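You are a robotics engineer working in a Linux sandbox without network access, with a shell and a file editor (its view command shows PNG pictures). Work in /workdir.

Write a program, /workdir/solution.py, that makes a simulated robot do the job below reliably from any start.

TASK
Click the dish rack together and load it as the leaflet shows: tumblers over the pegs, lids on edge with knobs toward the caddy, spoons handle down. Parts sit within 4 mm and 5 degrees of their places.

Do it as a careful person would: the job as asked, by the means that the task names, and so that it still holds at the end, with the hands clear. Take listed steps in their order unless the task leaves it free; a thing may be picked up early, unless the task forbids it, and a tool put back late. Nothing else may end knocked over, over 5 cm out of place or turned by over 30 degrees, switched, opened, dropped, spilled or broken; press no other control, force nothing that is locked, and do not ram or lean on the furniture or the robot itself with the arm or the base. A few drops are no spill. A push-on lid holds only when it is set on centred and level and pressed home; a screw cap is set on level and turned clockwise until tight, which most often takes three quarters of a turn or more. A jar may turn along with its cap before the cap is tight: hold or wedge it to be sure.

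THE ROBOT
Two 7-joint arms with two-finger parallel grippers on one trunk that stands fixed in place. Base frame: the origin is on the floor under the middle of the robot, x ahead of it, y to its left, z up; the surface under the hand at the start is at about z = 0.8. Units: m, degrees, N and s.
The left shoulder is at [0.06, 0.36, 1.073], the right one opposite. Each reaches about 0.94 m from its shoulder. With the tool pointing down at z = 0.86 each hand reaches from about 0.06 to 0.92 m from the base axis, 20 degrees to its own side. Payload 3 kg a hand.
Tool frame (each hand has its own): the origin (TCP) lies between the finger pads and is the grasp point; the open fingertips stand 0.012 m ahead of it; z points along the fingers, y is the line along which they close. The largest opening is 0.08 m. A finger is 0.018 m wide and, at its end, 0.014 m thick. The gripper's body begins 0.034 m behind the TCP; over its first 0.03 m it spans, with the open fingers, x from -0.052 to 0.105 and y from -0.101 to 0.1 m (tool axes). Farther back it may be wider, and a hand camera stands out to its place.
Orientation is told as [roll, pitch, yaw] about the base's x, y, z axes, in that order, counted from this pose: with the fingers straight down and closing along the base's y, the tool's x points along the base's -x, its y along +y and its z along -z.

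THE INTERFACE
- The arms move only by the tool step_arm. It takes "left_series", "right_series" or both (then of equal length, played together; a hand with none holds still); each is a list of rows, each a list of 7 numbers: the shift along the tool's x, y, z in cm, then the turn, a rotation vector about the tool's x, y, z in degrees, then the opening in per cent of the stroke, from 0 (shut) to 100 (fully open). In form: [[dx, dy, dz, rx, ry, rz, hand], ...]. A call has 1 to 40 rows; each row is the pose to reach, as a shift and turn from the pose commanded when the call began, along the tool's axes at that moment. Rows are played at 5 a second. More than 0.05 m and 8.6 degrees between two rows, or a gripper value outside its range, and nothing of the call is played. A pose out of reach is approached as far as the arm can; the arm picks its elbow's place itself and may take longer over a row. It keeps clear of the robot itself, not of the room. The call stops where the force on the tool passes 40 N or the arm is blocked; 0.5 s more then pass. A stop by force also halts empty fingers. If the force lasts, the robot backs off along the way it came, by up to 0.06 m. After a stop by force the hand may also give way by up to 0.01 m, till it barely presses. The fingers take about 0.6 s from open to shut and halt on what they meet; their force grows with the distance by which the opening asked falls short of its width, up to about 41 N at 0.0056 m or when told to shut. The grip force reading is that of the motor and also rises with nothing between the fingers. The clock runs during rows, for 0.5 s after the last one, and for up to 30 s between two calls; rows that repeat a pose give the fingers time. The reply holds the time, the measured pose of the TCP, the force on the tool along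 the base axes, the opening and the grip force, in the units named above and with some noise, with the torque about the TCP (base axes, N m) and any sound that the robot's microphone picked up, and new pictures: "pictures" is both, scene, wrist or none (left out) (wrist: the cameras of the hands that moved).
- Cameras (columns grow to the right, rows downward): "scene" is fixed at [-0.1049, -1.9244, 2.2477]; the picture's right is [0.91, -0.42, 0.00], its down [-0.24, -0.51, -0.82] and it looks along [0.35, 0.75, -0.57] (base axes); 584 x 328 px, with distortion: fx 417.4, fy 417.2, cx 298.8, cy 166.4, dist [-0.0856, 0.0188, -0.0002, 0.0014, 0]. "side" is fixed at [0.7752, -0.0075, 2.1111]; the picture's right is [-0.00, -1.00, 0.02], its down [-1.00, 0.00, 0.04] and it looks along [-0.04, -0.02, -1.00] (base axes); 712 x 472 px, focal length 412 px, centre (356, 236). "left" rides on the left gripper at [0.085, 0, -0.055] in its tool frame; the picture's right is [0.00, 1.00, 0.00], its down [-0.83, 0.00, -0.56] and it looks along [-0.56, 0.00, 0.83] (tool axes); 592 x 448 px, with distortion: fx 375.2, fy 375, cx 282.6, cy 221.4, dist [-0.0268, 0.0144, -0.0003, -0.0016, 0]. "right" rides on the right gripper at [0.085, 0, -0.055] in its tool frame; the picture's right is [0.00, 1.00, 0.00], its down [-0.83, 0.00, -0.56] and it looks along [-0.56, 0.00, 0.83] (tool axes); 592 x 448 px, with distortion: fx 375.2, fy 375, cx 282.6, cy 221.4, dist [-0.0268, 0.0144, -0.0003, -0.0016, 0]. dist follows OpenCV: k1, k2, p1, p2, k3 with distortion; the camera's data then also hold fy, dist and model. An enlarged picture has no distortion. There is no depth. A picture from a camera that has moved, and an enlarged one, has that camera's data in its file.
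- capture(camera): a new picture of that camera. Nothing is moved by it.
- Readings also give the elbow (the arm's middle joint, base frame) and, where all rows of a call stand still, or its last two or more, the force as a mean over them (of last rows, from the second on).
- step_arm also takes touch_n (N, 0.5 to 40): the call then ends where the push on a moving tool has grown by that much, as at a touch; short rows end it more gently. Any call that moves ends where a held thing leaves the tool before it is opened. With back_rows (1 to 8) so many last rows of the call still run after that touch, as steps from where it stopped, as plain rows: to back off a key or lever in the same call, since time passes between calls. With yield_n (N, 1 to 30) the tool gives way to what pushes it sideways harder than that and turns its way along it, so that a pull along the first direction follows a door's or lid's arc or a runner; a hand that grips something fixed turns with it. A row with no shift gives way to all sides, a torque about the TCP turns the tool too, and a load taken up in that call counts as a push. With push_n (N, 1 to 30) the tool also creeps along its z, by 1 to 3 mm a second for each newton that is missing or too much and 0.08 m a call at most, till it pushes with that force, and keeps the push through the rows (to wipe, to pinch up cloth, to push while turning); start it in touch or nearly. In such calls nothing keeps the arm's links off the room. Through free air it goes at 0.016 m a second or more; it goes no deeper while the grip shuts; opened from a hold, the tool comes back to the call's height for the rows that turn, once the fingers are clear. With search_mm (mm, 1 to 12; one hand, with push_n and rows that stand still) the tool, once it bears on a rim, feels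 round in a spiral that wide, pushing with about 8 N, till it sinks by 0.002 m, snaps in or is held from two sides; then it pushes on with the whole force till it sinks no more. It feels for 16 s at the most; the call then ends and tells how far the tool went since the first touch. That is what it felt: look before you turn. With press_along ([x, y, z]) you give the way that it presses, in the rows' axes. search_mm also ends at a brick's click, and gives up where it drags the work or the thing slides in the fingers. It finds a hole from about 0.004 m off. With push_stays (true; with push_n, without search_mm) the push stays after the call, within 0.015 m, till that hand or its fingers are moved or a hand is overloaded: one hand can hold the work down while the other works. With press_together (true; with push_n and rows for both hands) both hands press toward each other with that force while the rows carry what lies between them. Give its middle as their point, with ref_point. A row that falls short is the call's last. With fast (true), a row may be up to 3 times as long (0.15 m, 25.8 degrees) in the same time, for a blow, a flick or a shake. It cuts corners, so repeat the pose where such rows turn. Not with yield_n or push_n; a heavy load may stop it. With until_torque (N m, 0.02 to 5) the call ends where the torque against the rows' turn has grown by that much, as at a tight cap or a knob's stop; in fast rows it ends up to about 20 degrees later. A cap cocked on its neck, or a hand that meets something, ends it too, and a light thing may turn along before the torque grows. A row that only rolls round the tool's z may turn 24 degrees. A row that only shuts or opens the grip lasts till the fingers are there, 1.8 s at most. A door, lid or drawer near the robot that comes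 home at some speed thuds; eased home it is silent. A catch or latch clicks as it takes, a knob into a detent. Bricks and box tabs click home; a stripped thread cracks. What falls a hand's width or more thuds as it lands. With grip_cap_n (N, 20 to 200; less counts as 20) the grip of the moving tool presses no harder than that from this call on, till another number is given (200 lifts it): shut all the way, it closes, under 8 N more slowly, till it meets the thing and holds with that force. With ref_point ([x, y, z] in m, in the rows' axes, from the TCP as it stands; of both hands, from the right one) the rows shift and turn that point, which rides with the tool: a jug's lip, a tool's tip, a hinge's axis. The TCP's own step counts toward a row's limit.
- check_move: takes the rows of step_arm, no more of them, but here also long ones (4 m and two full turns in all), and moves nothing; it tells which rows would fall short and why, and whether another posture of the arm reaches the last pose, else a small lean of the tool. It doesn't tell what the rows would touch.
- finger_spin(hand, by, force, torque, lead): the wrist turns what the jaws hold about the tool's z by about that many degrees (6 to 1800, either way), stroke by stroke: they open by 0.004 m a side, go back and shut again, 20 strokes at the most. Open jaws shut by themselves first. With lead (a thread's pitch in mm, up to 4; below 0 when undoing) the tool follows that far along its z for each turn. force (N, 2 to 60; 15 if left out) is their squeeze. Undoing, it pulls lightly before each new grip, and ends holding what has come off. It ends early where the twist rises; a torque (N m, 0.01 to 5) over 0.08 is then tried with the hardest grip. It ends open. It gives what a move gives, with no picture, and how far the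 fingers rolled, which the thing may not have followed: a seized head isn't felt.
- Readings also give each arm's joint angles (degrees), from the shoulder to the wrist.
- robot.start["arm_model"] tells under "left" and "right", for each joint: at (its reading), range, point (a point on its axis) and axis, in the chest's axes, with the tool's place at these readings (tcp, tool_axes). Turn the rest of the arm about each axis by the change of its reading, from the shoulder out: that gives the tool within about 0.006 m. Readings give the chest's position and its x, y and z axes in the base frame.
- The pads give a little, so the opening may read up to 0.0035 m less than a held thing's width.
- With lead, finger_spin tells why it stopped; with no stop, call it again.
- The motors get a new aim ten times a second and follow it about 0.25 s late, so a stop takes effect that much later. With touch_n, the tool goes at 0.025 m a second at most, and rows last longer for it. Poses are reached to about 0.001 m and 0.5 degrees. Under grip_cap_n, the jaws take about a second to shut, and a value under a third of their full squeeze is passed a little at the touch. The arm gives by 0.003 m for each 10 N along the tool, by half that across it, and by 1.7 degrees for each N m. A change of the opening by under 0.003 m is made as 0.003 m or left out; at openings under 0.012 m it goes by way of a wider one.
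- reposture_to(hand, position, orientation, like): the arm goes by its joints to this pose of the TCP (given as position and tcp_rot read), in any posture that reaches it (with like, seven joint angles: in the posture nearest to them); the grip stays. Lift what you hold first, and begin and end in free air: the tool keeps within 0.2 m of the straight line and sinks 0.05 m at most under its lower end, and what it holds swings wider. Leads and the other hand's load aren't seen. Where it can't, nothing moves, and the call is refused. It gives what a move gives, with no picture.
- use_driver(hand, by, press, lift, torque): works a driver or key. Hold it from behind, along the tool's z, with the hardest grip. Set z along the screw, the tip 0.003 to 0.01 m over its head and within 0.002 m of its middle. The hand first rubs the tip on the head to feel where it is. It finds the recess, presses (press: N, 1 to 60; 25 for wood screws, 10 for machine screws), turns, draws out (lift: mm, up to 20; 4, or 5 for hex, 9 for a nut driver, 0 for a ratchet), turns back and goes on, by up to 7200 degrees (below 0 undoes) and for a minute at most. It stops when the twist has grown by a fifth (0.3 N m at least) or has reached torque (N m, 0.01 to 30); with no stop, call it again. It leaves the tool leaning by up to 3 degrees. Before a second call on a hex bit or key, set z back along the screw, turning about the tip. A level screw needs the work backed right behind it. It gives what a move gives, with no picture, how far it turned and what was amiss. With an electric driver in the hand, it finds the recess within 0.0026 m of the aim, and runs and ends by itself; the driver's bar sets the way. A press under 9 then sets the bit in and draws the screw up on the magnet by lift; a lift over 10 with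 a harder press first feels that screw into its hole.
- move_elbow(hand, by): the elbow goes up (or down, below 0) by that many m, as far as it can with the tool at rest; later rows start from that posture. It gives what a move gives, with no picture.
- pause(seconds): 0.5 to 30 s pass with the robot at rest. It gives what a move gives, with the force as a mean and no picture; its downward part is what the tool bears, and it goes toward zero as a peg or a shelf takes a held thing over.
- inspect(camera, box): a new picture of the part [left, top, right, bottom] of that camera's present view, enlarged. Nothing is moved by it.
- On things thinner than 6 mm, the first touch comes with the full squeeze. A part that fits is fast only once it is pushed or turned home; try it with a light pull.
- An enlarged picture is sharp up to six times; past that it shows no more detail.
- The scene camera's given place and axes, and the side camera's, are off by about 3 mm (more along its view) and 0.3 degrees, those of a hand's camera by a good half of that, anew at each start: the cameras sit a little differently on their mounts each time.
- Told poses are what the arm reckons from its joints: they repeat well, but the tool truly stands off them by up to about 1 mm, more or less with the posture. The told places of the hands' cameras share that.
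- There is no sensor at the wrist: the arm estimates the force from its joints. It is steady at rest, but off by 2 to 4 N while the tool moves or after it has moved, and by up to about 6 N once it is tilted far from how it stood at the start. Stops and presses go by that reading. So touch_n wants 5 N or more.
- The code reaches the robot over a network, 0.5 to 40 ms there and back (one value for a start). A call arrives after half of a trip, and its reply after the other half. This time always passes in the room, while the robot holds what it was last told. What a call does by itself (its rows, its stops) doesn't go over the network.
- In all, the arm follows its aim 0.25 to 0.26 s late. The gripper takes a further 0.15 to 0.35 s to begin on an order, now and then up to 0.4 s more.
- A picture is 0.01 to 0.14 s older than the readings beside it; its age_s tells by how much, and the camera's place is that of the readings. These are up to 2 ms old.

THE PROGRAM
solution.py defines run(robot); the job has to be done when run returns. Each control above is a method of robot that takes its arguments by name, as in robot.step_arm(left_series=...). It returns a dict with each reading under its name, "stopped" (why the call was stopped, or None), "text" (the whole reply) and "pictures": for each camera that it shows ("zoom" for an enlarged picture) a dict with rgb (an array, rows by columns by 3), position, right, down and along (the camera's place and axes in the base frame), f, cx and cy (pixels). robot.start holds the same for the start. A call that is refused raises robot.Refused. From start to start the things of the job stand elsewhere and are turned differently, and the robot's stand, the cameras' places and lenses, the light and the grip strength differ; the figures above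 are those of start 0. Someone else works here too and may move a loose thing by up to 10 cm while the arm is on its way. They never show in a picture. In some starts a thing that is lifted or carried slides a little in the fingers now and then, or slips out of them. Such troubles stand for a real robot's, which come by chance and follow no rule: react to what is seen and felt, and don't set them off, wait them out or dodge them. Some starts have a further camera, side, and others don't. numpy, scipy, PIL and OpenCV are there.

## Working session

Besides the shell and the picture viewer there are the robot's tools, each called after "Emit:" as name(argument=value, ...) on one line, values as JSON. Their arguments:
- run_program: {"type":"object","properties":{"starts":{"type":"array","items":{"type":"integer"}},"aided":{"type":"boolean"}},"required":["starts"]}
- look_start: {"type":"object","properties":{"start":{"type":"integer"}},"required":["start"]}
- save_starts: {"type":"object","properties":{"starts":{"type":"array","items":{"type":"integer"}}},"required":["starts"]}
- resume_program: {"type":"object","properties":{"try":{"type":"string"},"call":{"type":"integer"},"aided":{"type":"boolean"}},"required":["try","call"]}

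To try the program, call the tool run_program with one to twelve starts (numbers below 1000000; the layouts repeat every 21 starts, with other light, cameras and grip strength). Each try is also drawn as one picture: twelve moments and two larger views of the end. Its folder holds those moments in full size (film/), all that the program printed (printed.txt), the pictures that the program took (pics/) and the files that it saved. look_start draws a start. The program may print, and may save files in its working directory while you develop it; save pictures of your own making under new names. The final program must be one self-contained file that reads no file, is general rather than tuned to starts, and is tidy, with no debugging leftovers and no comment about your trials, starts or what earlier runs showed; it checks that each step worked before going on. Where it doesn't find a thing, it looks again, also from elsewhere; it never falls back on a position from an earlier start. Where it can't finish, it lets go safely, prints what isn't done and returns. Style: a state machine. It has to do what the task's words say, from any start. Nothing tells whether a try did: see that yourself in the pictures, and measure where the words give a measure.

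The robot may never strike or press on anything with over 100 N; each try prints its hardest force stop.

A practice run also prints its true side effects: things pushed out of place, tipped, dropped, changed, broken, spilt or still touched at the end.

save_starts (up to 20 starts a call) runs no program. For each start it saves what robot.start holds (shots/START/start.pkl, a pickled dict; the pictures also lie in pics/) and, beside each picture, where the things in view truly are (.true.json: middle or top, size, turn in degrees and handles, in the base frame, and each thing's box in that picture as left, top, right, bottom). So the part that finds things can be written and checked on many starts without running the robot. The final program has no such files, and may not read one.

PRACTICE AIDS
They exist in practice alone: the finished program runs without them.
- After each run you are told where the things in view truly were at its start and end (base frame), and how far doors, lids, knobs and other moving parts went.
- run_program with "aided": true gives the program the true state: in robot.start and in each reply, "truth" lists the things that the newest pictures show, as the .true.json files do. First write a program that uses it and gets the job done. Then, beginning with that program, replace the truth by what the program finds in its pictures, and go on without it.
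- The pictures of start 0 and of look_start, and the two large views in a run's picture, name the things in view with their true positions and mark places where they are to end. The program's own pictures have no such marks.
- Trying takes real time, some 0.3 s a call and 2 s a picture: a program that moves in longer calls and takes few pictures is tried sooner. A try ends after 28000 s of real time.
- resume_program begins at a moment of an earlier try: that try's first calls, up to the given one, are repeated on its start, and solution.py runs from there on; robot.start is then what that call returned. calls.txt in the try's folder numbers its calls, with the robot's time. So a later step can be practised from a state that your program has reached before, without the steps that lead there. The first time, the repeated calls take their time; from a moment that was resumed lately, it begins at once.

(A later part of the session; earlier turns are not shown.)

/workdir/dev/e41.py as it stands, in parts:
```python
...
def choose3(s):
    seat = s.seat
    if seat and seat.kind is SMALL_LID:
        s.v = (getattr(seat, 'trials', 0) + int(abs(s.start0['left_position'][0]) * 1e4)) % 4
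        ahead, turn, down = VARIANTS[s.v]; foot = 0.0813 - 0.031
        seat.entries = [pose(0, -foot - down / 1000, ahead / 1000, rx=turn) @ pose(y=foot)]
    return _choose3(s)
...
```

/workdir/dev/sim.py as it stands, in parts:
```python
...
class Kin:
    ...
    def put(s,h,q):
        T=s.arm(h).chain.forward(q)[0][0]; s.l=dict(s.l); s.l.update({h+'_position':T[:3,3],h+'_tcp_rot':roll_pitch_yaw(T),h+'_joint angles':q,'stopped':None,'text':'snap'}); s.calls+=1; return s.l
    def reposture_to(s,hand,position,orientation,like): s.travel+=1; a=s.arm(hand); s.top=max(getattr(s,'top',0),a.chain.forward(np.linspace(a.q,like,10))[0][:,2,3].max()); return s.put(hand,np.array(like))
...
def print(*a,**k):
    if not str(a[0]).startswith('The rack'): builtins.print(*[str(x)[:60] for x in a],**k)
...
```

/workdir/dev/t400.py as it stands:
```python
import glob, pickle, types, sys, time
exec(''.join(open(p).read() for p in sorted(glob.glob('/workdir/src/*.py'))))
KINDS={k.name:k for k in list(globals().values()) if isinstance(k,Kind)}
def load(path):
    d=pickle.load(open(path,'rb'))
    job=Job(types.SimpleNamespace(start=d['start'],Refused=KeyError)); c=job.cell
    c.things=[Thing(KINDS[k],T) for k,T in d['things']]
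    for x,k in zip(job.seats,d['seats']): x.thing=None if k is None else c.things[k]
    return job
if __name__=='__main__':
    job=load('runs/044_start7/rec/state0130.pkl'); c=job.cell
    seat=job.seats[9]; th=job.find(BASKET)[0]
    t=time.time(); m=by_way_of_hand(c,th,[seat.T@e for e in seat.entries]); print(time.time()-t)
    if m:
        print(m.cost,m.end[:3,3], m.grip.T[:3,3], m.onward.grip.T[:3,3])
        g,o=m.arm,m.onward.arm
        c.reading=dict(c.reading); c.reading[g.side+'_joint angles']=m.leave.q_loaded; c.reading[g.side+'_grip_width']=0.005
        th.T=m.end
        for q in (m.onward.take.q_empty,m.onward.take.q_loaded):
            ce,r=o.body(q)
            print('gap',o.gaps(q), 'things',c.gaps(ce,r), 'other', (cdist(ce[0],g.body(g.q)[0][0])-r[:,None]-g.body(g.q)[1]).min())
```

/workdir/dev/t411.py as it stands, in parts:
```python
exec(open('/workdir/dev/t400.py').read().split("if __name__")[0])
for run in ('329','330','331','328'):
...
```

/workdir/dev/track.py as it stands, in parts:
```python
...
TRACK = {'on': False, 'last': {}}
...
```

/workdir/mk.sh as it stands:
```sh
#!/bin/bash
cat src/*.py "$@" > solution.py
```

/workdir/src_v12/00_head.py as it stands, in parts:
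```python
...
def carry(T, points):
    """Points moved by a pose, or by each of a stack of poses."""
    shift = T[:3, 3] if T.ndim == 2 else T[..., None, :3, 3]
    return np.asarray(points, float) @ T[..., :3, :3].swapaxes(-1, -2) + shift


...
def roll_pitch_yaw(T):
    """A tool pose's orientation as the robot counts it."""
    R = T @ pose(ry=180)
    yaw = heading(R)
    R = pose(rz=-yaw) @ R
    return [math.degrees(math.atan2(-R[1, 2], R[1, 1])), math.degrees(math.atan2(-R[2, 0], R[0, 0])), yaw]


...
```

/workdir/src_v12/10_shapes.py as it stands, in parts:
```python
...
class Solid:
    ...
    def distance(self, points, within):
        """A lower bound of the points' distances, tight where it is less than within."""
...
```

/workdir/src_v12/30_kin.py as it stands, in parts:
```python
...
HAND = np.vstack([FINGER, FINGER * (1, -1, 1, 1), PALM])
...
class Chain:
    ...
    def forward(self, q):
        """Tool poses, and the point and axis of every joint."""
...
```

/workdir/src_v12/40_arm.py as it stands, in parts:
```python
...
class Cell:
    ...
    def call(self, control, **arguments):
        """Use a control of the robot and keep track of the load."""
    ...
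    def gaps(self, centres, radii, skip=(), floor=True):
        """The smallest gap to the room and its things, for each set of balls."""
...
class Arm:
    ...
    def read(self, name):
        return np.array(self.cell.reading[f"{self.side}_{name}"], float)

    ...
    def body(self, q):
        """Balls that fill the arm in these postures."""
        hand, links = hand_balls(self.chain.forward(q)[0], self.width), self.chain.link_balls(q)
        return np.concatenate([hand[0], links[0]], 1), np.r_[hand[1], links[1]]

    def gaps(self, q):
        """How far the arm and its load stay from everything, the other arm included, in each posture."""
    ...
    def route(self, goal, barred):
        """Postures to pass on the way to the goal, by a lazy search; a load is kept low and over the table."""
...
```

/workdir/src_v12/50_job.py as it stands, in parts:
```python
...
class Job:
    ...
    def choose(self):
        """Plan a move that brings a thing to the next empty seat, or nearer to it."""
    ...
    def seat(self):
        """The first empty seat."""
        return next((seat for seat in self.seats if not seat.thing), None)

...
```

```bash
cd /workdir && cat > dev/t410.py <<'EOF'
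exec(open('/workdir/dev/t400.py').read().split("if __name__")[0])
np.set_printoptions(precision=3,suppress=True,linewidth=160)
job=load(sys.argv[1]); c=job.cell; job.surveys=1
c.reading=dict(c.reading)
def put(arm,q,w):
    T=arm.chain.forward(q)[0][0]
    c.reading[arm.side+'_joint angles']=np.array(q); c.reading[arm.side+'_grip_width']=w
    c.reading[arm.side+'_position']=T[:3,3]; c.reading[arm.side+'_tcp_rot']=roll_pitch_yaw(T)
for a in c.arms: put(a,a.home,0.08)
job.choose(); m=job.move; arm=m.arm
print(job.seat.name, arm.side, m.cost, m.thing.middle)
put(arm,m.take.q_loaded,m.grip.width); arm.load=m.thing; arm.held=inv(m.grip.T)
print('from',m.take.q_loaded, arm.T[:3,3]); print('to',m.leave.q_loaded)
r=arm.route(m.leave.q_loaded,[])
prev=arm.q
for q in r:
    print('leg to',q, arm.chain.forward(q)[0][0][:3,3])
    qs=np.linspace(prev,q,21); ce,ra=arm.body(qs); T=arm.chain.forward(qs)[0]
    skin=carry(T@arm.held,arm.load.kind.solid.skin)
    for k in range(21):
        best_=(9,)
        for th in c.things:
            if th is arm.load: continue
            d=th.kind.solid.distance(carry(inv(th.T),ce[k]),0.1)-ra
            if d.min()<best_[0]: best_=(round(float(d.min()),4),th.kind.name,int(d.argmin()),len(HAND),ce[k][d.argmin()])
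            d=th.kind.solid.distance(carry(inv(th.T),skin[k]),0.1)
            if d.min()<best_[0]: best_=(round(float(d.min()),4),th.kind.name,'load',skin[k][d.argmin()])
        print('   ',k,T[k][:3,3],best_)
    prev=q
EOF
python dev/t410.py runs/054_start331/rec/state0722.pkl
```

```text
Traceback (most recent call last):
  File "/workdir/dev/t410.py", line 10, in <module>
    job.choose(); m=job.move; arm=m.arm
    ~~~~~~~~~~^^
  File "<string>", line 1791, in choose
Trouble: no arm can bring a tumbler to its seat
```

```bash
cd /workdir && cat dev/drop.py dev/track.py; cat src/15_parts.py
```

```text
# ---- practice only: let go of things in mid carry
DROPS = lambda rng: []      # seat names
STOP_AFTER = STOP_SEAT = None           # end the run after so many surveys
_carry, _survey, _choose = DevJob.carry, DevJob.survey, DevJob.choose
def carry_(s):
    if not hasattr(s, 'rng'):
        s.rng = np.random.default_rng(int(abs(s.start0['left_position'][0] * 1e4 + s.start0['right_position'][1] * 1e7)) + SEED)
        s.drops = list(DROPS(s.rng))
    if s.seat.name in s.drops and not s.in_doubt:
        s.drops.remove(s.seat.name)
        arm = s.move.arm; route = arm.route(s.move.leave.q_loaded, [])
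        legs = np.array([norm(b - a) ** 0.5 for a, b in zip([arm.q] + route, route)])
        at = s.rng.uniform(0.05, 0.85) * legs.sum(); k = int(np.searchsorted(np.cumsum(legs), at)); share = 1 - (np.cumsum(legs)[k] - at) / legs[k]
        for q in route[:k]:
            T = arm.chain.forward(q)[0][0]; s.cell.call('reposture_to', hand=arm.side, position=T[:3, 3].tolist(), orientation=roll_pitch_yaw(T), like=q.tolist())
        n = max(int(np.abs(route[k] - arm.q).max() / 8), 6); u = (1 - np.cos(np.pi * np.arange(1, n + 1) / n)) / 2
        Ts = arm.chain.forward(arm.q + u[:, None] * (route[k] - arm.q))[0]; T0 = arm.chain.forward(arm.q)[0][0]; rows = []
        for T, x in zip(Ts, u):
            d = untwist(inv(T0) @ T); rows.append([*(100 * d[:3]), *np.degrees(d[3:]), 0 if x < share else min(100, 1250 * (s.move.grip.width + 0.008))])
        rows = np.array(rows + rows[-1:] * 3).tolist()
        s.note('DROP', s.seat.name, f'leg {k + 1}/{len(route)} share {share:.2f}', R1(Ts[np.searchsorted(u, share)][:3, 3]))
        s.cell.call('step_arm', **{arm.side + '_series': rows}, fast=True, pictures='none')
        arm.nudge((0, 0, 0.05)); arm.load = None
        raise Trouble('dropped on purpose')
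    return _carry(s)
carry_.__name__ = 'carry'; DevJob.carry = carry_
def choose_(s):
    if STOP_AFTER and s.surveys >= STOP_AFTER or s.seat and s.seat.name == STOP_SEAT: s.save(); return None
    return _choose(s)
choose_.__name__ = 'choose'; DevJob.choose = choose_
def survey_(s):
    nxt = _survey(s)
    return s.choose if STOP_AFTER and s.surveys >= STOP_AFTER else nxt
survey_.__name__ = 'survey'; DevJob.survey = survey_
SEED = 0
SKIP = lambda job: ()
DevJob.seat = property(lambda s: next((x for x in s.seats if not x.thing and not (s.surveys and x.name in SKIP(s))), None))

# ---- practice only: log how the things in the basket truly move from call to call
_get = Spy.__getattr__
TRACK = {'on': False, 'last': {}}
def _tracked(s, name):
    f = _get(s, name)
    def g(**kw):
        l = f(**kw)
        if TRACK['on'] and 'truth' in l:
            now = {(t['name'][:5], *[round(1000 * x) for x in t['centre']], t['tilt'], round(t['yaw'])) for t in l['truth']
                   if 0.97 < t['centre'][2] < 1.06 and abs(t['centre'][0] - 0.76) < 0.15 and -0.38 < t['centre'][1] < 0.12}
            last = TRACK['last']; new = sorted(t for t in now if t not in last.values())
            for t in new:
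                key = next((k for k, o in last.items() if o[0] == t[0] and norm(np.subtract(o[1:3], t[1:3])) < 19), len(last))
                last[key] = t
            if new: LOG('      TRUE', s.n, name[:4], *new, '(%d listed)' % len(l['truth']))
        return l
    return g
Spy.__getattr__ = _tracked
_finish = DevJob.finish
def finish2(s):
    for c in ('left', 'right', 'scene'): s.cell.robot.capture(camera=c)
    print('END', *[' '.join(map(str, t[1:5])) + ';' for t in TRACK['last'].values() if t[0][:3] in ('sma', 'red', 'lar')])
    return _finish(s)
finish2.__name__ = 'finish'; DevJob.finish = finish2
_choose2 = DevJob.choose
def choose2(s):
    TRACK['on'] = bool(s.seats[9].thing)
    return _choose2(s)
choose2.__name__ = 'choose'; DevJob.choose = choose2
SKIP = lambda job: [f'tumbler {n}' for n in range(1, 7)]


# ---------------------------------------------------------------- the parts

@dataclass(frozen=True)
class Stuff:
    """A material: its ranges of the three tones, and the mix of red, green and blue that falls across its edge."""
    ranges: tuple
    edge: tuple = None

    def likeness(self, tones):
        low, high = np.array(self.ranges, np.float32).T
        return np.clip(0.5 + np.minimum(tones - low, high - tones) / (0.35, 0.14, 0.14), 0, 1).min(-1)


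PALE = Stuff(((-0.2, 9), (0.18, 0.75), (-9, 0.3)), (0, 0, 1))
BLACK = Stuff(((-9, -0.65), (0.1, 0.8), (-9, 0.3)), (-0.33, -0.33, -0.33))
STEEL = Stuff(((-0.55, 9), (0.15, 0.75), (-9, 0.3)))
RED = Stuff(((-9, 9), (-9, 0), (0.55, 9)), (1, -1, 0))
BLUE = Stuff(((-9, 9), (0.75, 9), (-9, 0)), (-1, 0, 1))
MIRROR = Stuff(())


@dataclass
class Grip:
    """A tool pose in the thing's frame, the width it closes on, the opening to come with, and a handicap.

    An edge that lies too low to be taken squarely is taken by one of the grip's scoops: the jaws shut on it aslant,
    and as the hand goes on by the scoop's heave, the thing swings up about its far side into the square grip.
    """
    T: np.ndarray
    width: float
    opening: float
    cost: float = 0.0
    scoops: list = ()
    heave: tuple = (0.0, 0.0, 0.0)


@dataclass(eq=False)
class Rest:
    """A way to lie on the table: the pose over a point of it and the turns to look for.

    A fall may have marks and a proof of its own; if it has no turns, it is looked for in any pose.
    """
    T: np.ndarray
    yaws: tuple = ()
    marks: list = ()
    proof: float = 0.65


@dataclass(eq=False)
class Kind:
    """A type of thing.

    Marks are its visible pieces by stuff, and the screen is what of itself may hide them. It is first looked for in
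    its rests and, once dropped, as it looks in its falls. Its grips bring it to its seat; spare grips only serve to
    pass it to the other hand. Unless steady, it stands only in a holder. Turned about its z by any of twins it is the
    same. Proof is the share of its contour that the pictures must bear out. It sinks into its seat by depth; the empty
    hand waits hover away from it. If it has a core, only that tells two of them apart, as the rest may nest.
    """
    name: str
    solid: Solid
    marks: list = ()
    rests: list = ()
    grips: list = ()
    twins: tuple = (0, 180)
    proof: float = 0.5
    depth: float = 0.0
    hover: float = 0.1
    screen: Solid = None
    falls: list = (Rest(pose()),)
    spares: list = ()
    steady: bool = True
    core: Solid = None

    @property
    def lift(self):
        return max(self.depth + 0.035, 0.05)

    def distinct(self, poses):
        """The poses but those in which it lies much as in an earlier one."""
        kept, corners = [], self.solid.skin[::5]
        for T in poses:
            if not kept or norm(carry(self.alike(kept), corners) - carry(T, corners), axis=2).max(1).min() > 0.02:
                kept.append(T)
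        return kept

    def alike(self, places):
        """The poses, for each of these, in which it fills the same room."""
        return (np.array(places)[:, None] @ np.array([pose(rz=turn) for turn in self.twins])).reshape(-1, 4, 4)


@dataclass(eq=False)
class Thing:
    kind: Kind
    T: np.ndarray

    @property
    def middle(self):
        return carry(self.T, self.kind.solid.middle)

    @property
    def foot(self):
        return np.r_[self.middle[:2], carry(self.T, self.kind.solid.corners)[:, 2].min()]

    @property
    def fallen(self):
        """Whether it lies otherwise than in one of its rests on the table."""
        upright = any(angle(self.T[2, :3], rest.T[2, :3]) < 8 for rest in self.kind.rests)
        return not upright or self.foot[2] > TABLE + 0.011

    @property
    def screens(self):
        return [Thing(Kind("screen", self.kind.screen), self.T)] if self.kind.screen else []

    def hides(self, eye, points):
        T = inv(self.T)
        return self.kind.solid.hides(carry(T, eye), carry(T, points))

    def touches(self, other, within):
        return other.kind.solid.distance(carry(inv(other.T) @ self.T, self.kind.solid.skin), within).min() < within

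    def doubles(self, other):
        """Whether it would stand inside the other, or fill much the same room as another of its kind."""
        solid, T = other.kind.solid, inv(other.T) @ self.T
        if other.kind is not self.kind:
            return solid.distance(carry(T, [self.kind.solid.middle]), 0.01)[0] < -0.004
        solid = self.kind.core or solid
        boxed = np.abs(carry(T, solid.skin) - solid.middle) < (solid.high - solid.low) / 2 + 0.004
        return boxed.all(1).mean() > 0.2


def pinches(point, azimuth, tilts, width, opening, cost=0.0, rise=0.0):
    """Grips at a point in mm that close across the azimuth and lean along it, with the camera on either side."""
    return [Grip(raised(tool(np.array(point) / 1000, azimuth, tilt, flipped), rise * abs(math.sin(math.radians(tilt)))),
                 width / 1000, opening / 1000, cost + (tilt / 50) ** 2) for tilt in tilts for flipped in (False, True)]


def edge_grips(pieces, edges, across, thickness, bite, cost=2.0):
    """Grips over a thin edge, for pairs of a point on it and the way in; the fingers reach past it by bite (mm)."""
    grips, width = [], thickness / 1000
    for (point, inward), side in itertools.product(edges, (-1, 1)):
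        T = pose(*np.divide(point, 1000))
        T[:3, 2], T[:3, 0] = unit(inward), unit(np.cross(across, inward)) * side
        T[:3, 1] = np.cross(T[:3, 2], T[:3, 0])
        square, corners = T @ pose(z=bite / 1000 - FINGERTIP), carry(inv(T), np.vstack(pieces))
        grips.append(Grip(square, width, width + 0.016, cost, []))
        for skew in (-65, -55, -42, -25, 25, 42, 55, 65):
            low, turn = np.sign(skew) * side, pose(rx=-skew * side)
            gape = bite / 1000 * math.tan(math.radians(abs(skew))) + width / math.cos(math.radians(skew))
            catch = T @ pose(y=low * width / 2) @ turn @ pose(0, -low * gape / 2, bite / 1000 - FINGERTIP)
            pivot = T @ pose(*corners[np.argmax(low * corners @ turn[1, :3])])
            heave = (pivot @ turn @ inv(pivot) @ square - catch)[:3, 3]
            if gape < 0.071:
                grips[-1].scoops.append(Grip(catch, gape, gape + 0.009, cost + (skew / 30) ** 2, (), heave))
    return grips


def handle_grips(side, width, holds):
    """Grips across a spoon's handle from one of its sides, for triples of stand-off, height (mm) and tilt."""
    return [Grip(pose(rz=side) @ pose(0, y / 1000, z / 1000, rx=90 - tilt) @ pose(rz=turn), width / 1000, 0.03,
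                 (92 - z) / 50) for turn in (-90, 90) for y, z, tilt in holds]


def tray(x, y, floor, top, side, end):
    """A floor and four walls, of which side and end are the thicknesses."""
    walls = ([(sorted((s * x, s * (x - side))), y) for s in (-1, 1)]
             + [(x, sorted((s * y, s * (y - end)))) for s in (-1, 1)])
    return [block(x, y, floor)] + [block(*wall, (floor[0], top), min(side, end) / 4) for wall in walls]


def rounded(x, y, radius, profile):
    """A box with rounded corners from (inset, height) pairs in mm."""
    return np.vstack([lathe([(radius - inset, z) for inset, z in profile], sx * (x - radius), sy * (y - radius), 16)
                      for sx in (-1, 1) for sy in (-1, 1)])


def lid(name, radius):
    def shape(sides):
        dome = [(radius - 2, 0), (radius, 2), (radius, 3.8), (0.85 * radius, 6), (0.7 * radius, 8),
                (0.4 * radius, 11.6), (10, 13.5)]
        return [lathe(profile, sides=sides) for profile in (dome, [(10.7, 13.5), (8.6, 17.4)], [(8.6, 17.4), (8.6, 22)],
                                                            [(8.6, 21), (13.1, 24.7), (13.1, 36.2), (10, 38)])]

    grips = [Grip(tool((-0.004, 0, 0.029), 0, tilt), 0.026, 0.046, ((tilt - 34) / 10) ** 2)
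             for tilt in (26, 30, 33, 35)]
    return Kind(name, Solid(shape(16)), [(shape(48), STEEL), (shape(32)[1:], BLACK)], [Rest(pose(), (0,))], grips,
                ROUND, proof=0.65, depth=0.036, screen=Solid([lathe([(radius - 4, 1), (radius - 4, 2.5)])]),
                falls=[Rest(pose(), (), [(shape(48), STEEL), (shape(32)[1:], Stuff((), BLACK.edge))])],
                spares=edge_grips(shape(16), [((radius, 0, 2.5), (-1, 0, 0.06))], (0.06, 0, 1), 5, 14))


ROUND = tuple(range(0, 360, 15))
HALF_TURN, FULL_TURN = tuple(range(0, 180, 3)), tuple(range(0, 360, 4))
PEGS = [(x, y) for x in (48, -48) for y in (100, 0, -100)]
PEG = [(19.2, 14), (12.3, 53.6), (8.3, 58.8)]
PANEL_EDGE = [(80, -18), (80, 0), (100, 0), (100, 12), (96, 18), (88, 31), (85, 39), (84, 46), (84, 64), (85, 71),
              (88, 79), (96, 92), (100, 98), (100, 110), (60, 110), (60, 121), (57, 124)]
PANEL_HOLDS = [((x, 0, z), (dx, 0, dz)) for x, z, dx, dz in (
    (45, 124, 0, -1), (45, 124, -1, -2), (45, 124, 1, -2), (0, -18, 0, 1), (60, -18, 0, 1),
    (60, -18, -1, 2), (60, -18, 1, 2), (84, 55, -1, 0), (85, 60, -2, -1), (85, 50, -2, 1), (96, 108, -1, -1),
    (98, 102, -2, -1), (88, 110, -1, -3), (96, 2, -1, 1), (98, 8, -2, 1))]
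CADDY_HOLDS = [((x, 0, z), (dx, 0, dz)) for x, z, dx, dz in (
    (0, 0, 0, 1), (60, 0, 0, 1), (60, 85, 0, -1), (102.5, 42, -1, 0), (96, 78, -1, -1), (96, 7, -1, 1))]
LID_SLOTS = (146, 76, 6, -64)
HOOP = [(24, 19), (27.5, 60.5), (29.5, 64.4), (33.3, 67.1), (43.5, 67.1), (47.4, 64.2), (48.9, 60.6), (54.1, 19)]
HOOPS = [rod for y in LID_SLOTS for side in (-1, 1) for foot, flare in ((8.2, 0), (-6, -7.5))
         for rod in wire([(side * x, y + foot + flare * (z - 19) / 48, z) for x, z in HOOP], 2.4)]
CUP, CUP_FOOT = [(28.8, 0), (22, 78), (20, 80)], [(22.2, 76.5), (22.1, 77.7), (19.5, 80)]
CRATE = block(102.5, 18.5, (0, 85))
BOWL = carry(pose(0, 0.001, 0.1355, rx=90), lathe([(22.5, -0.5), (22.5, 1), (12, 5)]) * (15.5 / 22.5, 1, 1))
WEDGE = np.array([(x, y, z) for x, z in ((-8, 0), (117, 310), (217, 0)) for y in (-500, 8)]) / 1000
SWINGS = (-30, -15, 0, 15, 30)

BASE = Kind("base", Solid(tray(110, 180, (0, 14), 30, 5, 21) + [lathe(PEG, x, y, 8) for x, y in PEGS], 0.025),
            [([lathe(PEG, x, y, 16) for x, y in PEGS], PALE),
             ([rounded(110, 180, 12, [(2, 7.5), (0, 9.5), (0, 28.3), (2, 30.3)])], BLACK)],
            [Rest(pose(), HALF_TURN)],
            [grip for y, tilts, cost in ((0, SWINGS, 0), (0, (-42, 42), 3), (35, (30, 42), 5), (-35, (-30, -42), 5))
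             for grip in pinches((107.5, -y, 28), 90, tilts, 5, 24, cost, rise=0.009)], proof=0.65)
PANEL = Kind("panel", Solid(slabs(PANEL_EDGE, 5), 0.02), [(slabs(PANEL_EDGE, 4.5), PALE)],
             [Rest(pose(z=0.024), HALF_TURN)], pinches((0, 0, 114), 0, SWINGS, 10, 34)
             + edge_grips(slabs(PANEL_EDGE, 5), [((0, 0, 124), (0, 0, -1))], (0, 1, 0), 10, 16),
             depth=0.018, falls=[Rest(pose(0, 0.053, 0.005, rx=90))],
             spares=[grip for bite, cost in ((16, 2), (10, 8))
                     for grip in edge_grips(slabs(PANEL_EDGE, 5), PANEL_HOLDS, (0, 1, 0), 10, bite, cost)],
             steady=False)
HOLDER = Kind("panel holder", Solid([block(90, 55, (0, 21))]))
BASKET = Kind("basket", Solid(tray(110, 180, (0, 19), 75, 7, 6) + [block(105, (-135, -131), (19, 69))]
                              + [block(sorted((s * 22, s * 56)), (y - 16, y + 11), (19, 70))
                                 for s in (-1, 1) for y in LID_SLOTS], 0.025),
              [(HOOPS, PALE),
               ([rounded(109.7, 179.7, 10, [(2, z), (0, z + 2), (0, z + 6), (2, z + 8)]) for z in (14, 67)]
                + [rounded(108, 178, 10, [(0, 16), (0, 70)]), block(67, (162, 177), (0, 14)),
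                   block(67, (-177, -162), (0, 14))], BLACK)],
              [Rest(pose(), HALF_TURN), Rest(pose(rz=180), HALF_TURN)],
              [grip for x in (-107, 107) for y in (0, -35, 35)
               for grip in pinches((x, y, 60), 90, SWINGS, 5, 30, cost=abs(y) / 10, rise=0.008)], (0,),
              proof=0.72, depth=0.016, screen=Solid(tray(103, 173, (0, 1), 72, 1, 1)[1:]))
TUMBLER = Kind("tumbler", Solid(hollow(CUP, 2.5)), [([lathe(CUP)], MIRROR), ([lathe(CUP_FOOT)], STEEL)],
               [Rest(pose(), (0,))],
               pinches((0, 0, 67), 0, (0, 12, 24, 36), 46, 74) + pinches((0, 0, 64), 0, (50, 64), 47, 74, cost=2),
               ROUND, depth=0.045, screen=Solid([lathe([(27, 1), (20.5, 76)], sides=12)]),
               falls=[Rest(pose(-0.04, 0, 0.0287, ry=95), (), [([lathe(CUP)], STEEL), ([lathe(CUP_FOOT)], MIRROR)],
                           proof=0.42),
                      Rest(pose(z=0.014), (0,), proof=0.55)],
               spares=[replace(grip, cost=2) for z, tilts in ((28, (65, 90, 115)), (14, (140, 160, 180)))
                       for grip in pinches((0, 0, z), 0, tilts, 57.6 - 0.175 * z, 74)]
               + edge_grips([lathe(CUP)], [((27.5, 0, 0), (-0.087, 0, 1))], (1, 0, 0.087), 2.5, 16, cost=10))
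LARGE_LID, SMALL_LID = lid("large lid", 75), lid("small lid", 60)
CADDY = Kind("caddy", Solid([block(102.5, sorted((s * 13, s * 18.5)), (0, 85)) for s in (-1, 1)]
                            + [block((max(x - 7, -102.5), min(x + 7, 102.5)), 13, (0, 85))
                               for x in range(-100, 101, 40)], 0.015),
             [([CRATE], PALE)], [Rest(pose(), HALF_TURN)],
             pinches((20, 0, 82), 90, (-12, 0, 12), 14, 22) + pinches((60, 0, 82), 90, (-12, 0, 12), 14, 22, cost=0.3)
             + pinches((0, 0, 74), 0, SWINGS, 37, 62) + pinches((-60, 0, 76), 0, (30, 45), 37, 56, cost=3),
             proof=0.8, depth=0.056, screen=Solid([block(102, 18, (0.5, 84.5))]),
             falls=[Rest(pose(0, 0.042, 0.0185, rx=90), (), [
                 ([CRATE], PALE), ([block((x - 13, x + 13), 13, (83.9, 84.1)) for x in range(-80, 81, 40)], MIRROR)])],
             spares=edge_grips([CRATE], [((x, 15.75, 85), (0, 0, -1)) for x in range(-80, 81, 40)], (0, 1, 0), 5.5, 13)
             + edge_grips([CRATE], CADDY_HOLDS, (0, 1, 0), 37, 18))
SPOON = Kind("spoon", Solid([block(6.5, 5, (0, 92)), block(3, 2, (92, 113)), block(15.5, 4, (113, 158), 3)], 0.01),
             [([block(6.4, 4.7, (0, 92), 1.9)], RED), ([BOWL], STEEL)], [Rest(pose(0, 0.079, 0.005, rx=90), FULL_TURN)],
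             handle_grips(0, 12, ((9, 92, 0), (9, 50, 0), (12, 50, 30), (12, 25, 30), (12, 70, -30))),
             (0,), depth=0.08, hover=0.055, falls=[Rest(pose(0, 0.079, 0.005, rx=90), proof=0.55)],
             spares=[grip for side, width in ((90, 9), (180, 12), (270, 9))
                     for grip in handle_grips(side, width, ((9, 20, 0), (11, 30, 30), (11, 15, 30), (12, 25, 50)))],
             core=Solid([block(5, 3, (0, 92))], 0.004))
MAT = Kind("mat", Solid([block(260, 190, (0, 4))], 0.05))
STAND = Kind("leaflet on its stand", Solid([WEDGE], 0.05), [([WEDGE], STEEL)])
UNSEEN = Kind("unseen things", Solid([block((380, 1200), (-900, 640), (0, 160)),
                                      block((950, 1200), (-900, -100), (0, 320))], 0.3))


@dataclass(eq=False)
class Seat:
    """A place in the leaflet: a pose on the thing in another seat.

    Counted from it, entries are the poses that the hand may aim for and leans those that a thing may settle in.
    Play is how far off it may end; a panel is in once it has clicked.
    """
    name: str
    kind: Kind
    carrier: "Seat" = None
    offset: np.ndarray = None
    entries: list = ()
    play: tuple = (0.0035, 4.0)
    leans: tuple = (pose(),)
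    thing: Thing = None
    attempts: int = 0
    clicked: bool = False

    @property
    def T(self):
        return self.carrier.thing.T @ self.offset

    def miss(self, thing):
        """How far the thing's middle is from its place, and by how much it is turned."""
        turn = (angle(thing.T[:3, 2], self.T[:3, 2]) if self.kind.twins is ROUND
                else min(apart(thing.T, self.T @ lean)[1] for lean in self.leans))
        return norm(thing.middle - carry(self.T, self.kind.solid.middle)), turn

    def handicap(self, T):
        """A thing that may go in under any turn is best set as the leaflet draws it."""
        return apart(T, self.T)[1] / 3 if len(self.entries) > 1 else 0.0

    def takes(self, thing):
        return self.clicked if self.kind is PANEL else (np.array(self.miss(thing)) < self.play).all()


def lid_seat(number, basket):
    """A lid stands on two rails. It is set down with its foot well forward, so that it settles nearly upright."""
    kind, height = (LARGE_LID, 0.0985) if number < 3 else (SMALL_LID, 0.0813)
    foot = height - 0.031
    entry = pose(0, -foot - 0.001, 0.0013, rx=-1.5) @ pose(y=foot)
    leans = [pose(0, -foot, ahead, rx=turn) @ pose(y=foot) for ahead, turn in ((0, 3), (-0.005, 10), (0.001, -7))]
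    leans += [pose(side, 0.006) @ leans[0] for side in (-0.038, 0.038)]
    return Seat(f"lid {number}", kind, basket, pose(0, LID_SLOTS[number - 1] / 1000, height, rx=90), [entry],
                (0.014, 14.0), leans)


def spoon_seat(number, caddy):
    """A spoon stands loosely in its compartment: it may lean any way, and its bowl may face sideways."""
    leans = [pose(rx=rx, ry=ry) @ pose(rz=turn) for turn in (0, 90)
             for rx, ry in ((0, 0), (6, 0), (-6, 0), (0, 5), (0, -5), (7, 6), (7, -6), (-7, 6), (-7, -6))]
    entries = [pose(z=z, rz=turn) for z, turns in ((0.001, (0, -2, -4)), (0.003, (-10, -20)), (0.014, (-21, -34)))
               for turn in turns]
    return Seat(f"spoon {number}", SPOON, caddy, pose(0.12 - 0.04 * number, 0, 0.005, rz=180), entries, (0.018, 45.0),
                leans)


def leaflet():
    """The seats in the order in which they are filled. The caddy's bay is at the basket's -y end."""
    home = [pose(z=-0.003)]
    base = Seat("base", BASE)
    basket = Seat("basket", BASKET, base, pose(z=0.142), home)
    caddy = Seat("caddy", CADDY, basket, pose(0, -0.155, 0.019), home)
    return [base,
            *(Seat(f"end panel {n}", PANEL, base, pose(0, y, 0.032), home) for n, y in enumerate((0.168, -0.168), 1)),
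            *(Seat(f"tumbler {n}", TUMBLER, base, pose(x / 1000, y / 1000, 0.014), home)
              for n, (x, y) in enumerate(PEGS, 1)),
            basket, *(lid_seat(n, basket) for n in range(1, 5)),
            caddy, *(spoon_seat(n, caddy) for n in range(1, 6))]
```

```bash
cd /workdir && sed -i 's/^job=load(sys.argv\[1\]); c=job.cell; job.surveys=1/job=load(sys.argv[1]); c=job.cell; job.surveys=1\nJob.seat=property(lambda s: next((x for x in s.seats if not x.thing and not (len(sys.argv)>2 and x.kind is TUMBLER)),None))/' dev/t410.py && python dev/t410.py runs/054_start331/rec/state0722.pkl skip
```

```text
Traceback (most recent call last):
  File "/workdir/dev/t410.py", line 11, in <module>
    job.choose(); m=job.move; arm=m.arm
    ~~~~~~~~~~^^
  File "<string>", line 1791, in choose
Trouble: no arm can bring a large lid to its seat
```

```bash
cd /workdir && sed -i 's/not (len(sys.argv)>2 and x.kind is TUMBLER)/not (len(sys.argv)>2 and x.kind in (TUMBLER,LARGE_LID))/' dev/t410.py && python dev/t410.py runs/054_start331/rec/state0722.pkl skip
```

```text
spoon 1 right 8.018752135411676 [ 0.498 -0.261  0.805]
from [ -0.812  -1.518  13.249 144.052   0.57   37.45   11.508] [ 0.511 -0.261  0.929]
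to [ -15.17    55.854   12.7     45.986   78.621   93.991 -101.008]
leg to [ -1.205 -14.473  13.009 135.735   3.786  58.46    8.949] [ 0.511 -0.261  1.061]
    0 [ 0.511 -0.261  0.929] (0.0643, 'panel', 'load', array([ 0.576, -0.248,  0.919]))
    1 [ 0.512 -0.261  0.935] (0.068, 'panel', 'load', array([ 0.578, -0.248,  0.925]))
    2 [ 0.513 -0.261  0.942] (0.0676, 'panel', 'load', array([ 0.579, -0.273,  0.934]))
    3 [ 0.514 -0.261  0.948] (0.0633, 'panel', 'load', array([ 0.58 , -0.274,  0.94 ]))
    4 [ 0.514 -0.262  0.955] (0.0591, 'panel', 'load', array([ 0.581, -0.274,  0.947]))
    5 [ 0.515 -0.262  0.961] (0.055, 'panel', 'load', array([ 0.581, -0.274,  0.953]))
    6 [ 0.516 -0.262  0.968] (0.0509, 'panel', 'load', array([ 0.582, -0.274,  0.96 ]))
    7 [ 0.516 -0.262  0.974] (0.0469, 'panel', 'load', array([ 0.582, -0.274,  0.966]))
    8 [ 0.516 -0.262  0.981] (0.043, 'panel', 'load', array([ 0.583, -0.274,  0.973]))
    9 [ 0.517 -0.262  0.987] (0.0464, 'panel', 'load', array([ 0.583, -0.249,  0.977]))
    10 [ 0.517 -0.262  0.994] (0.05, 'panel', 'load', array([ 0.573, -0.252,  0.981]))
    11 [ 0.517 -0.262  1.001] (0.0567, 'panel', 'load', array([ 0.563, -0.252,  0.987]))
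    12 [ 0.516 -0.262  1.007] (0.0633, 'panel', 'load', array([ 0.563, -0.252,  0.994]))
    13 [ 0.516 -0.262  1.014] (0.0699, 'basket', 'load', array([ 0.582, -0.274,  1.006]))
    14 [ 0.516 -0.262  1.021] (0.0703, 'basket', 'load', array([ 0.582, -0.274,  1.013]))
    15 [ 0.515 -0.262  1.027] (0.0708, 'basket', 'load', array([ 0.581, -0.274,  1.019]))
    16 [ 0.515 -0.262  1.034] (0.0715, 'basket', 'load', array([ 0.581, -0.274,  1.026]))
    17 [ 0.514 -0.261  1.041] (0.0723, 'basket', 'load', array([ 0.58 , -0.274,  1.033]))
    18 [ 0.513 -0.261  1.048] (0.0732, 'basket', 'load', array([ 0.579, -0.273,  1.04 ]))
    19 [ 0.512 -0.261  1.054] (0.0742, 'basket', 'load', array([ 0.578, -0.273,  1.044]))
    20 [ 0.511 -0.261  1.061] (0.0788, 'basket', 'load', array([ 0.577, -0.273,  1.051]))
leg to [ -15.17    55.854   12.7     45.986   78.621   93.991 -101.008] [ 0.843 -0.274  1.174]
    0 [ 0.511 -0.261  1.061] (0.0788, 'basket', 'load', array([ 0.577, -0.273,  1.051]))
    1 [ 0.529 -0.252  1.067] (0.0615, 'basket', 'load', array([ 0.596, -0.26 ,  1.056]))
    2 [ 0.548 -0.244  1.072] (0.0461, 'caddy', 'load', array([ 0.614, -0.247,  1.06 ]))
    3 [ 0.567 -0.235  1.077] (0.027, 'caddy', 'load', array([ 0.633, -0.234,  1.065]))
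    4 [ 0.586 -0.228  1.082] (0.022, 'caddy', 'load', array([ 0.644, -0.226,  1.068]))
    5 [ 0.606 -0.221  1.087] (0.0271, 'caddy', 'load', array([ 0.635, -0.223,  1.073]))
    6 [ 0.625 -0.215  1.092] (0.0291, 'caddy', 17, 77, array([ 0.633, -0.223,  1.08 ]))
    7 [ 0.645 -0.209  1.097] (0.0267, 'small lid', 'load', array([ 0.709, -0.188,  1.091]))
    8 [ 0.664 -0.205  1.103] (0.0238, 'small lid', 'load', array([ 0.727, -0.18 ,  1.1  ]))
    9 [ 0.684 -0.202  1.108] (0.0262, 'small lid', 'load', array([ 0.73 , -0.185,  1.104]))
    10 [ 0.703 -0.201  1.114] (0.0266, 'caddy', 'load', array([ 0.639, -0.232,  1.072]))
    11 [ 0.721 -0.201  1.12 ] (0.0211, 'caddy', 'load', array([ 0.653, -0.236,  1.067]))
    12 [ 0.739 -0.202  1.126] (0.0197, 'caddy', 'load', array([ 0.677, -0.235,  1.065]))
    13 [ 0.757 -0.205  1.132] (0.0187, 'caddy', 'load', array([ 0.7  , -0.235,  1.064]))
    14 [ 0.773 -0.21   1.139] (0.0181, 'caddy', 'load', array([ 0.723, -0.235,  1.064]))
    15 [ 0.788 -0.216  1.145] (0.0183, 'caddy', 'load', array([ 0.746, -0.236,  1.064]))
    16 [ 0.802 -0.225  1.151] (0.0194, 'caddy', 'load', array([ 0.769, -0.238,  1.065]))
    17 [ 0.815 -0.235  1.157] (0.0198, 'caddy', 68, 77, array([ 0.784, -0.317,  1.086]))
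    18 [ 0.826 -0.246  1.163] (0.0182, 'caddy', 68, 77, array([ 0.804, -0.323,  1.083]))
    19 [ 0.835 -0.26   1.168] (0.0252, 'caddy', 68, 77, array([ 0.823, -0.33 ,  1.081]))
    20 [ 0.843 -0.274  1.174] (0.0333, 'caddy', 68, 77, array([ 0.841, -0.338,  1.08 ]))
```

```bash
cd /workdir && sed -n 1330,1345p runs/054_start331/log.txt | cut -c1-330; echo; grep -n -A8 -B3 "#295 t=" runs/053_start320/log.txt | cut -c1-330; echo;  grep -n -A8 -B3 "#319 t=" runs/053_start331/log.txt | cut -c1-330;  echo;  grep -n -A8 -B5 "#389 t=" runs/054_start331/log.txt | cut -c1-330
```

```text
  #731 t=1054.7 r step p=[0.5118, -0.2604, 0.8232] r=[-0.1, 0.4, 0.5] F=[0.7, -1.1, -0.7] w=0.0114
  #732 t=1056.0 r step p=[0.5112, -0.261, 0.9281] r=[-0.2, 0.4, 0.6] F=[1.8, 1.0, -0.9] w=0.0114
STATE carry spoon 1
  #733 t=1057.5 r repo p=[0.5114, -0.261, 1.0611] r=[-0.1, 0.3, 0.5] F=[1.6, -0.3, -0.2] w=0.0114
  #734 t=1062.4 r repo p=[0.8429, -0.2743, 1.1734] r=[144.3, -89.7, -56.4] F=[0.3, 0.9, 2.0] w=0.0114
      TRUE 734 repo ('rack ', 764, -108, 979, 0, -179) ('small', 764, -125, 1020, 100, 179) ('small', 765, -193, 1023, 92, -114) ('spoon', 769, -265, 1003, 0, -179) (16 listed)
STATE align spoon 1
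  #735 t=1063.9 l repo p=[0.4574, 0.4765, 1.1929] r=[-8.9, -6.7, 24.6] F=[-1.0, -0.6, -1.4] w=0.0798
  #736 t=1066.6 l repo p=[0.638, -0.1907, 1.2249] r=[0.1, -35.7, -19.9] F=[-1.3, 0.5, -1.0] w=0.0798
    fit@737 align spoon [-0.3 1.1 -0.6] [0.0 0.3 0.2] s=0.95 n=86 | caddy [2.3 2.1 0.8] [-0.1 0.1 0.5] s=0.88 n=74
  #739 t=1067.7 r step p=[0.846, -0.271, 1.1498] r=[-61.0, -89.7, 149.3] F=[1.3, -2.1, 2.4] w=0.0114
    fit@740 align spoon [0.0 0.3 0.3] [0.1 0.0 -0.1] s=0.95 n=87 | caddy [0.3 -0.0 0.4] [-0.0 0.1 0.0] s=0.85 n=70
  #742 t=1068.7 r step p=[0.8465, -0.2699, 1.1502] r=[99.0, -90.0, -9.9] F=[-0.6, -0.6, 1.5] w=0.0114
STATE insert spoon 1
  #743 t=1072.8 r step p=[0.8464, -0.2708, 1.0592] r=[46.8, -89.6, 41.8] F=[0.1, 0.0, 2.3] w=0.0114
STATE release spoon 1

467-  #293 t=427.3 r step p=[0.5096, -0.2479, 0.9283] r=[-0.1, 0.3, 2.8] F=[1.0, -1.1, 1.5] w=0.0114
468-STATE carry spoon 1
469-  #294 t=428.7 r repo p=[0.5102, -0.2481, 1.06] r=[-0.1, 0.3, 2.8] F=[0.6, 0.0, -0.2] w=0.0114
470:  #295 t=433.7 r repo p=[0.843, -0.2115, 1.1756] r=[17.0, -89.0, 73.2] F=[0.7, -0.8, 2.1] w=0.0114
471-      TRUE 295 repo ('large', 761, 74, 1040, 92, 168) ('large', 762, 4, 1040, 91, -179) ('rack ', 761, -50, 979, 0, -180) ('small', 762, -136, 1022, 94, 177) ('small', 762, -64, 1023, 91, 180) ('spoon', 765, -203, 1003, 0, 0) (16 listed)
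472-STATE align spoon 1
473-  #296 t=437.2 l repo p=[0.6374, -0.1267, 1.2303] r=[-0.2, -35.7, -19.9] F=[0.5, -1.0, 0.9] w=0.0801
474-    fit@297 align spoon [-2.2 0.7 -0.0] [0.2 2.4 0.4] s=0.90 n=74 | caddy [0.4 -0.4 -0.1] [-0.0 -0.0 -0.1] s=0.74 n=65
475-  #299 t=438.6 r step p=[0.8424, -0.2117, 1.1497] r=[-167.6, -88.4, -102.2] F=[0.6, -1.5, 0.7] w=0.0114
476-    fit@300 align spoon [-0.2 0.1 0.2] [0.1 -0.0 -0.1] s=0.91 n=74 | caddy [0.0 -0.1 0.0] [0.0 -0.0 0.0] s=0.74 n=64
477-  #302 t=439.6 r step p=[0.8424, -0.2117, 1.1487] r=[175.9, -88.7, -85.7] F=[-0.1, 0.2, 2.1] w=0.0114
478-STATE insert spoon 1

503-  #317 t=469.9 r step p=[0.5123, -0.2608, 0.9278] r=[0.2, 0.3, 0.9] F=[2.7, -0.5, -0.4] w=0.0114
504-STATE carry spoon 1
505-  #318 t=471.3 r repo p=[0.5126, -0.2618, 1.0596] r=[0.2, 0.3, 0.9] F=[0.3, -0.2, -0.9] w=0.0114
506:  #319 t=476.2 r repo p=[0.8401, -0.2666, 1.1753] r=[-23.1, -89.8, 113.2] F=[0.6, -0.1, 0.8] w=0.0115
507-      TRUE 319 repo ('large', 761, 22, 1040, 92, -180) ('large', 762, -48, 1040, 91, 180) ('rack ', 763, -102, 979, 0, -179) ('small', 763, -187, 1023, 91, 88) ('small', 763, -117, 1023, 92, 177) ('spoon', 766, -258, 1003, 0, -179) (16 listed)
508-STATE align spoon 1
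509-  #320 t=479.6 l repo p=[0.5697, -0.0118, 1.3195] r=[-0.1, -29.3, -7.0] F=[-1.2, 0.1, -1.3] w=0.0796
510-  #321 t=481.0 l repo p=[0.6349, -0.1822, 1.2265] r=[0.4, -35.8, -20.1] F=[-0.3, 0.3, -1.6] w=0.0796
511-    fit@322 align spoon [0.1 0.5 -0.9] [0.1 0.9 1.2] s=0.96 n=89 | caddy [1.7 0.5 0.6] [-0.0 0.0 0.5] s=0.84 n=74
512-  #324 t=482.5 r step p=[0.8422, -0.2634, 1.1501] r=[-128.3, -88.4, -141.1] F=[-1.5, -0.6, 2.9] w=0.0115
513-    fit@325 align spoon [-0.7 0.2 0.6] [0.2 0.1 -0.1] s=0.94 n=84 | caddy [0.3 0.2 0.1] [-0.0 0.0 0.0] s=0.85 n=72
514-  #327 t=483.5 r step p=[0.843, -0.2636, 1.1505] r=[-127.3, -88.3, -141.6] F=[-1.0, 0.3, 3.8] w=0.0115

687-      TRUE 386 step ('small', 759, -196, 1023, 93, 83) (16 listed)
688-  #387 t=510.3 l step p=[0.7122, -0.1793, 1.0711] r=[-0.5, 53.1, 175.2] F=[0.1, 0.0, -2.3] w=0.0037
689-      TRUE 387 step ('small', 759, -196, 1033, 92, 85) (16 listed)
690-  #388 t=511.4 l step p=[0.7127, -0.1787, 1.1322] r=[-0.5, 53.1, 175.2] F=[-1.3, 0.2, -1.6] w=0.0037
691-STATE carry lid 4
692:  #389 t=513.5 l repo p=[0.714, 0.5295, 1.2812] r=[19.2, 21.3, -69.2] F=[0.2, 0.2, 0.1] w=0.0032
693-      TRUE 389 repo ('rack ', 762, -107, 979, 0, -180) ('small', 762, -123, 1020, 100, 178) (16 listed)
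694-  #390 t=516.2 l repo p=[0.7436, 0.2065, 1.0356] r=[-5.4, -13.3, -31.3] F=[-0.3, -0.3, -1.0] w=0.0032
695-  #391 t=521.8 l repo p=[0.6717, 0.2256, 1.0923] r=[77.0, 45.7, -158.1] F=[0.1, 0.7, -2.7] w=0.0032
696-STATE hand_over lid 4
697-  #392 t=524.6 r repo p=[0.555, 0.0533, 1.2678] r=[0.1, -20.6, 39.9] F=[2.2, 0.9, 1.0] w=0.08
698-    fit@393 hand_over small lid [-1.3 0.9 5.8] [-2.8 -2.5 -0.1] s=0.75 n=71
699-    fit@393 hand_over small lid [0.1 0.9 5.9] [-2.8 1.0 -0.3] s=0.76 n=72
700-    fit@393 hand_over small lid [-1.1 1.2 -0.6] [-0.9 -2.3 0.7] s=0.33 n=25
```

```bash
cd /workdir && ls runs/053_start320/rec/state*; sed -i 's/x.kind in (TUMBLER,LARGE_LID)/x.kind.name.split()[0] in sys.argv[2:]/' dev/t410.py; python dev/t410.py runs/053_start320/rec/state0283.pkl tumbler | tail -26; cat dev/e41.py | head -30
```

```text
runs/053_start320/rec/state0031.pkl
runs/053_start320/rec/state0049.pkl
runs/053_start320/rec/state0080.pkl
runs/053_start320/rec/state0114.pkl
runs/053_start320/rec/state0131.pkl
runs/053_start320/rec/state0155.pkl
runs/053_start320/rec/state0181.pkl
runs/053_start320/rec/state0207.pkl
runs/053_start320/rec/state0232.pkl
runs/053_start320/rec/state0258.pkl
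runs/053_start320/rec/state0283.pkl
runs/053_start320/rec/state0308.pkl
runs/053_start320/rec/state0333.pkl
runs/053_start320/rec/state0359.pkl
runs/053_start320/rec/state0386.pkl
runs/053_start320/rec/state0412.pkl
    17 [ 0.661 -0.359  1.073] (0.0971, 'caddy', 44, 77, array([ 0.631, -0.338,  1.163]))
    18 [ 0.669 -0.368  1.086] (0.1105, 'caddy', 44, 77, array([ 0.634, -0.351,  1.175]))
    19 [ 0.676 -0.377  1.1  ] (0.121, 'basket', 'load', array([ 0.723, -0.35 ,  1.125]))
    20 [ 0.683 -0.387  1.114] (0.1312, 'basket', 'load', array([ 0.728, -0.36 ,  1.144]))
leg to [ -10.151   55.278   12.386   46.318   78.572   91.047 -100.611] [ 0.842 -0.211  1.175]
    0 [ 0.683 -0.387  1.114] (0.1312, 'basket', 'load', array([ 0.728, -0.36 ,  1.144]))
    1 [ 0.696 -0.378  1.119] (0.1248, 'basket', 'load', array([ 0.734, -0.354,  1.14 ]))
    2 [ 0.709 -0.369  1.124] (0.1191, 'basket', 'load', array([ 0.729, -0.348,  1.137]))
    3 [ 0.721 -0.36   1.128] (0.1123, 'basket', 3, 77, array([ 0.717, -0.346,  1.136]))
    4 [ 0.733 -0.351  1.132] (0.1077, 'caddy', 'load', array([ 0.757, -0.327,  1.154]))
    5 [ 0.744 -0.342  1.136] (0.1027, 'basket', 'load', array([ 0.728, -0.332,  1.121]))
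    6 [ 0.755 -0.333  1.14 ] (0.0949, 'caddy', 3, 77, array([ 0.748, -0.32 ,  1.148]))
    7 [ 0.765 -0.324  1.144] (0.0902, 'caddy', 'load', array([ 0.76 , -0.31 ,  1.139]))
    8 [ 0.775 -0.315  1.147] (0.0843, 'caddy', 'load', array([ 0.76 , -0.304,  1.131]))
    9 [ 0.784 -0.306  1.151] (0.0777, 'caddy', 'load', array([ 0.763, -0.298,  1.124]))
    10 [ 0.792 -0.296  1.154] (0.0722, 'caddy', 'load', array([ 0.769, -0.29 ,  1.12 ]))
    11 [ 0.8   -0.287  1.157] (0.0645, 'caddy', 'load', array([ 0.773, -0.283,  1.112]))
    12 [ 0.807 -0.278  1.16 ] (0.056, 'caddy', 'load', array([ 0.777, -0.276,  1.104]))
    13 [ 0.814 -0.27   1.162] (0.0493, 'caddy', 'load', array([ 0.779, -0.27 ,  1.088]))
    14 [ 0.819 -0.261  1.164] (0.0408, 'caddy', 'load', array([ 0.789, -0.26 ,  1.088]))
    15 [ 0.825 -0.252  1.167] (0.0308, 'caddy', 'load', array([ 0.795, -0.251,  1.078]))
    16 [ 0.829 -0.244  1.169] (0.029, 'caddy', 'load', array([ 0.817, -0.242,  1.076]))
    17 [ 0.834 -0.235  1.17 ] (0.0306, 'caddy', 'load', array([ 0.826, -0.231,  1.078]))
    18 [ 0.837 -0.227  1.172] (0.0323, 'caddy', 'load', array([ 0.834, -0.22 ,  1.079]))
    19 [ 0.84  -0.219  1.173] (0.0341, 'caddy', 'load', array([ 0.841, -0.209,  1.081]))
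    20 [ 0.842 -0.211  1.175] (0.0353, 'caddy', 68, 77, array([ 0.842, -0.277,  1.083]))

VARIANTS = [(1.3, -1.5, 1.0), (2.0, -0.5, 1.0), (3.0, -0.5, 1.0), (3.0, -2.0, 1.0)]
TRIALS = 8
MOST_ATTEMPTS = 14
SKIP = lambda job: [f'tumbler {n}' for n in range(1, 7)] + ['lid 1', 'lid 2']
_check, _choose3 = DevJob.check, DevJob.choose
def choose3(s):
    seat = s.seat
    if seat and seat.kind is SMALL_LID:
        s.v = (getattr(seat, 'trials', 0) + int(abs(s.start0['left_position'][0]) * 1e4)) % 4
        ahead, turn, down = VARIANTS[s.v]; foot = 0.0813 - 0.031
        seat.entries = [pose(0, -foot - down / 1000, ahead / 1000, rx=turn) @ pose(y=foot)]
    return _choose3(s)
def check3(s):
    seat = s.seat; nxt = _check(s)
    if seat.kind is SMALL_LID and not s.parks:
        th = s.move.thing; tr = s.cell.robot.capture(camera='scene')['truth']
        b = [t for t in tr if 'basket' in t['name']][0]; t = min(tr, key=lambda t: norm(t['centre'] - th.middle))
        d = seat.carrier.thing.T[:3, :3].T @ (np.subtract(t['centre'], b['centre'])) - seat.offset[:3, 3]
        LOG('TRIAL', s.v, t['tilt'], '%.1f %.1f' % (1000 * d[0], 1000 * d[1] + 19), t['centre'][2], t['yaw'], 'seen %.1f' % seat.miss(th)[1], seat.name)
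        seat.trials = getattr(seat, 'trials', 0) + 1
        if seat.trials < TRIALS:
            seat.thing = None; th.T = th.T @ pose(rz=s.cell.rng.uniform(-7, 7))
    return nxt
choose3.__name__, check3.__name__ = 'choose', 'check'; DevJob.choose, DevJob.check = choose3, check3
```

```bash
cd /workdir && cat > dev/e50.py <<'EOF'

RESUME = '/workdir/runs/053_start320/rec/state0283.pkl'
def EXP(job):
    c = job.cell; arm = c.arms[1]; TRACK['on'] = True
    goal = np.array([-10.151, 55.278, 12.386, 46.318, 78.572, 91.047, -100.611]); q0 = arm.q; arm.opening = 0
    print(q0, arm.T[:3, 3])
    for k in range(1, 17):
        q = q0 + (goal - q0) * k / 16; T = arm.chain.forward(q)[0][0]
        l = c.call('reposture_to', hand='right', position=T[:3, 3].tolist(), orientation=roll_pitch_yaw(T), like=q.tolist())
        l2 = c.robot.capture(camera='scene')
        print(k, np.round(arm.q - q, 1), l['right_force'], round(float(c.gaps(*arm.body(arm.q))[0]), 4), [(t['centre'], t['yaw']) for t in l2['truth'] if 'basket' in t['name']])
EOF
./mk.sh dev/wrap.py dev/drop.py dev/track.py dev/e50.py
```

```text
(no output)
```

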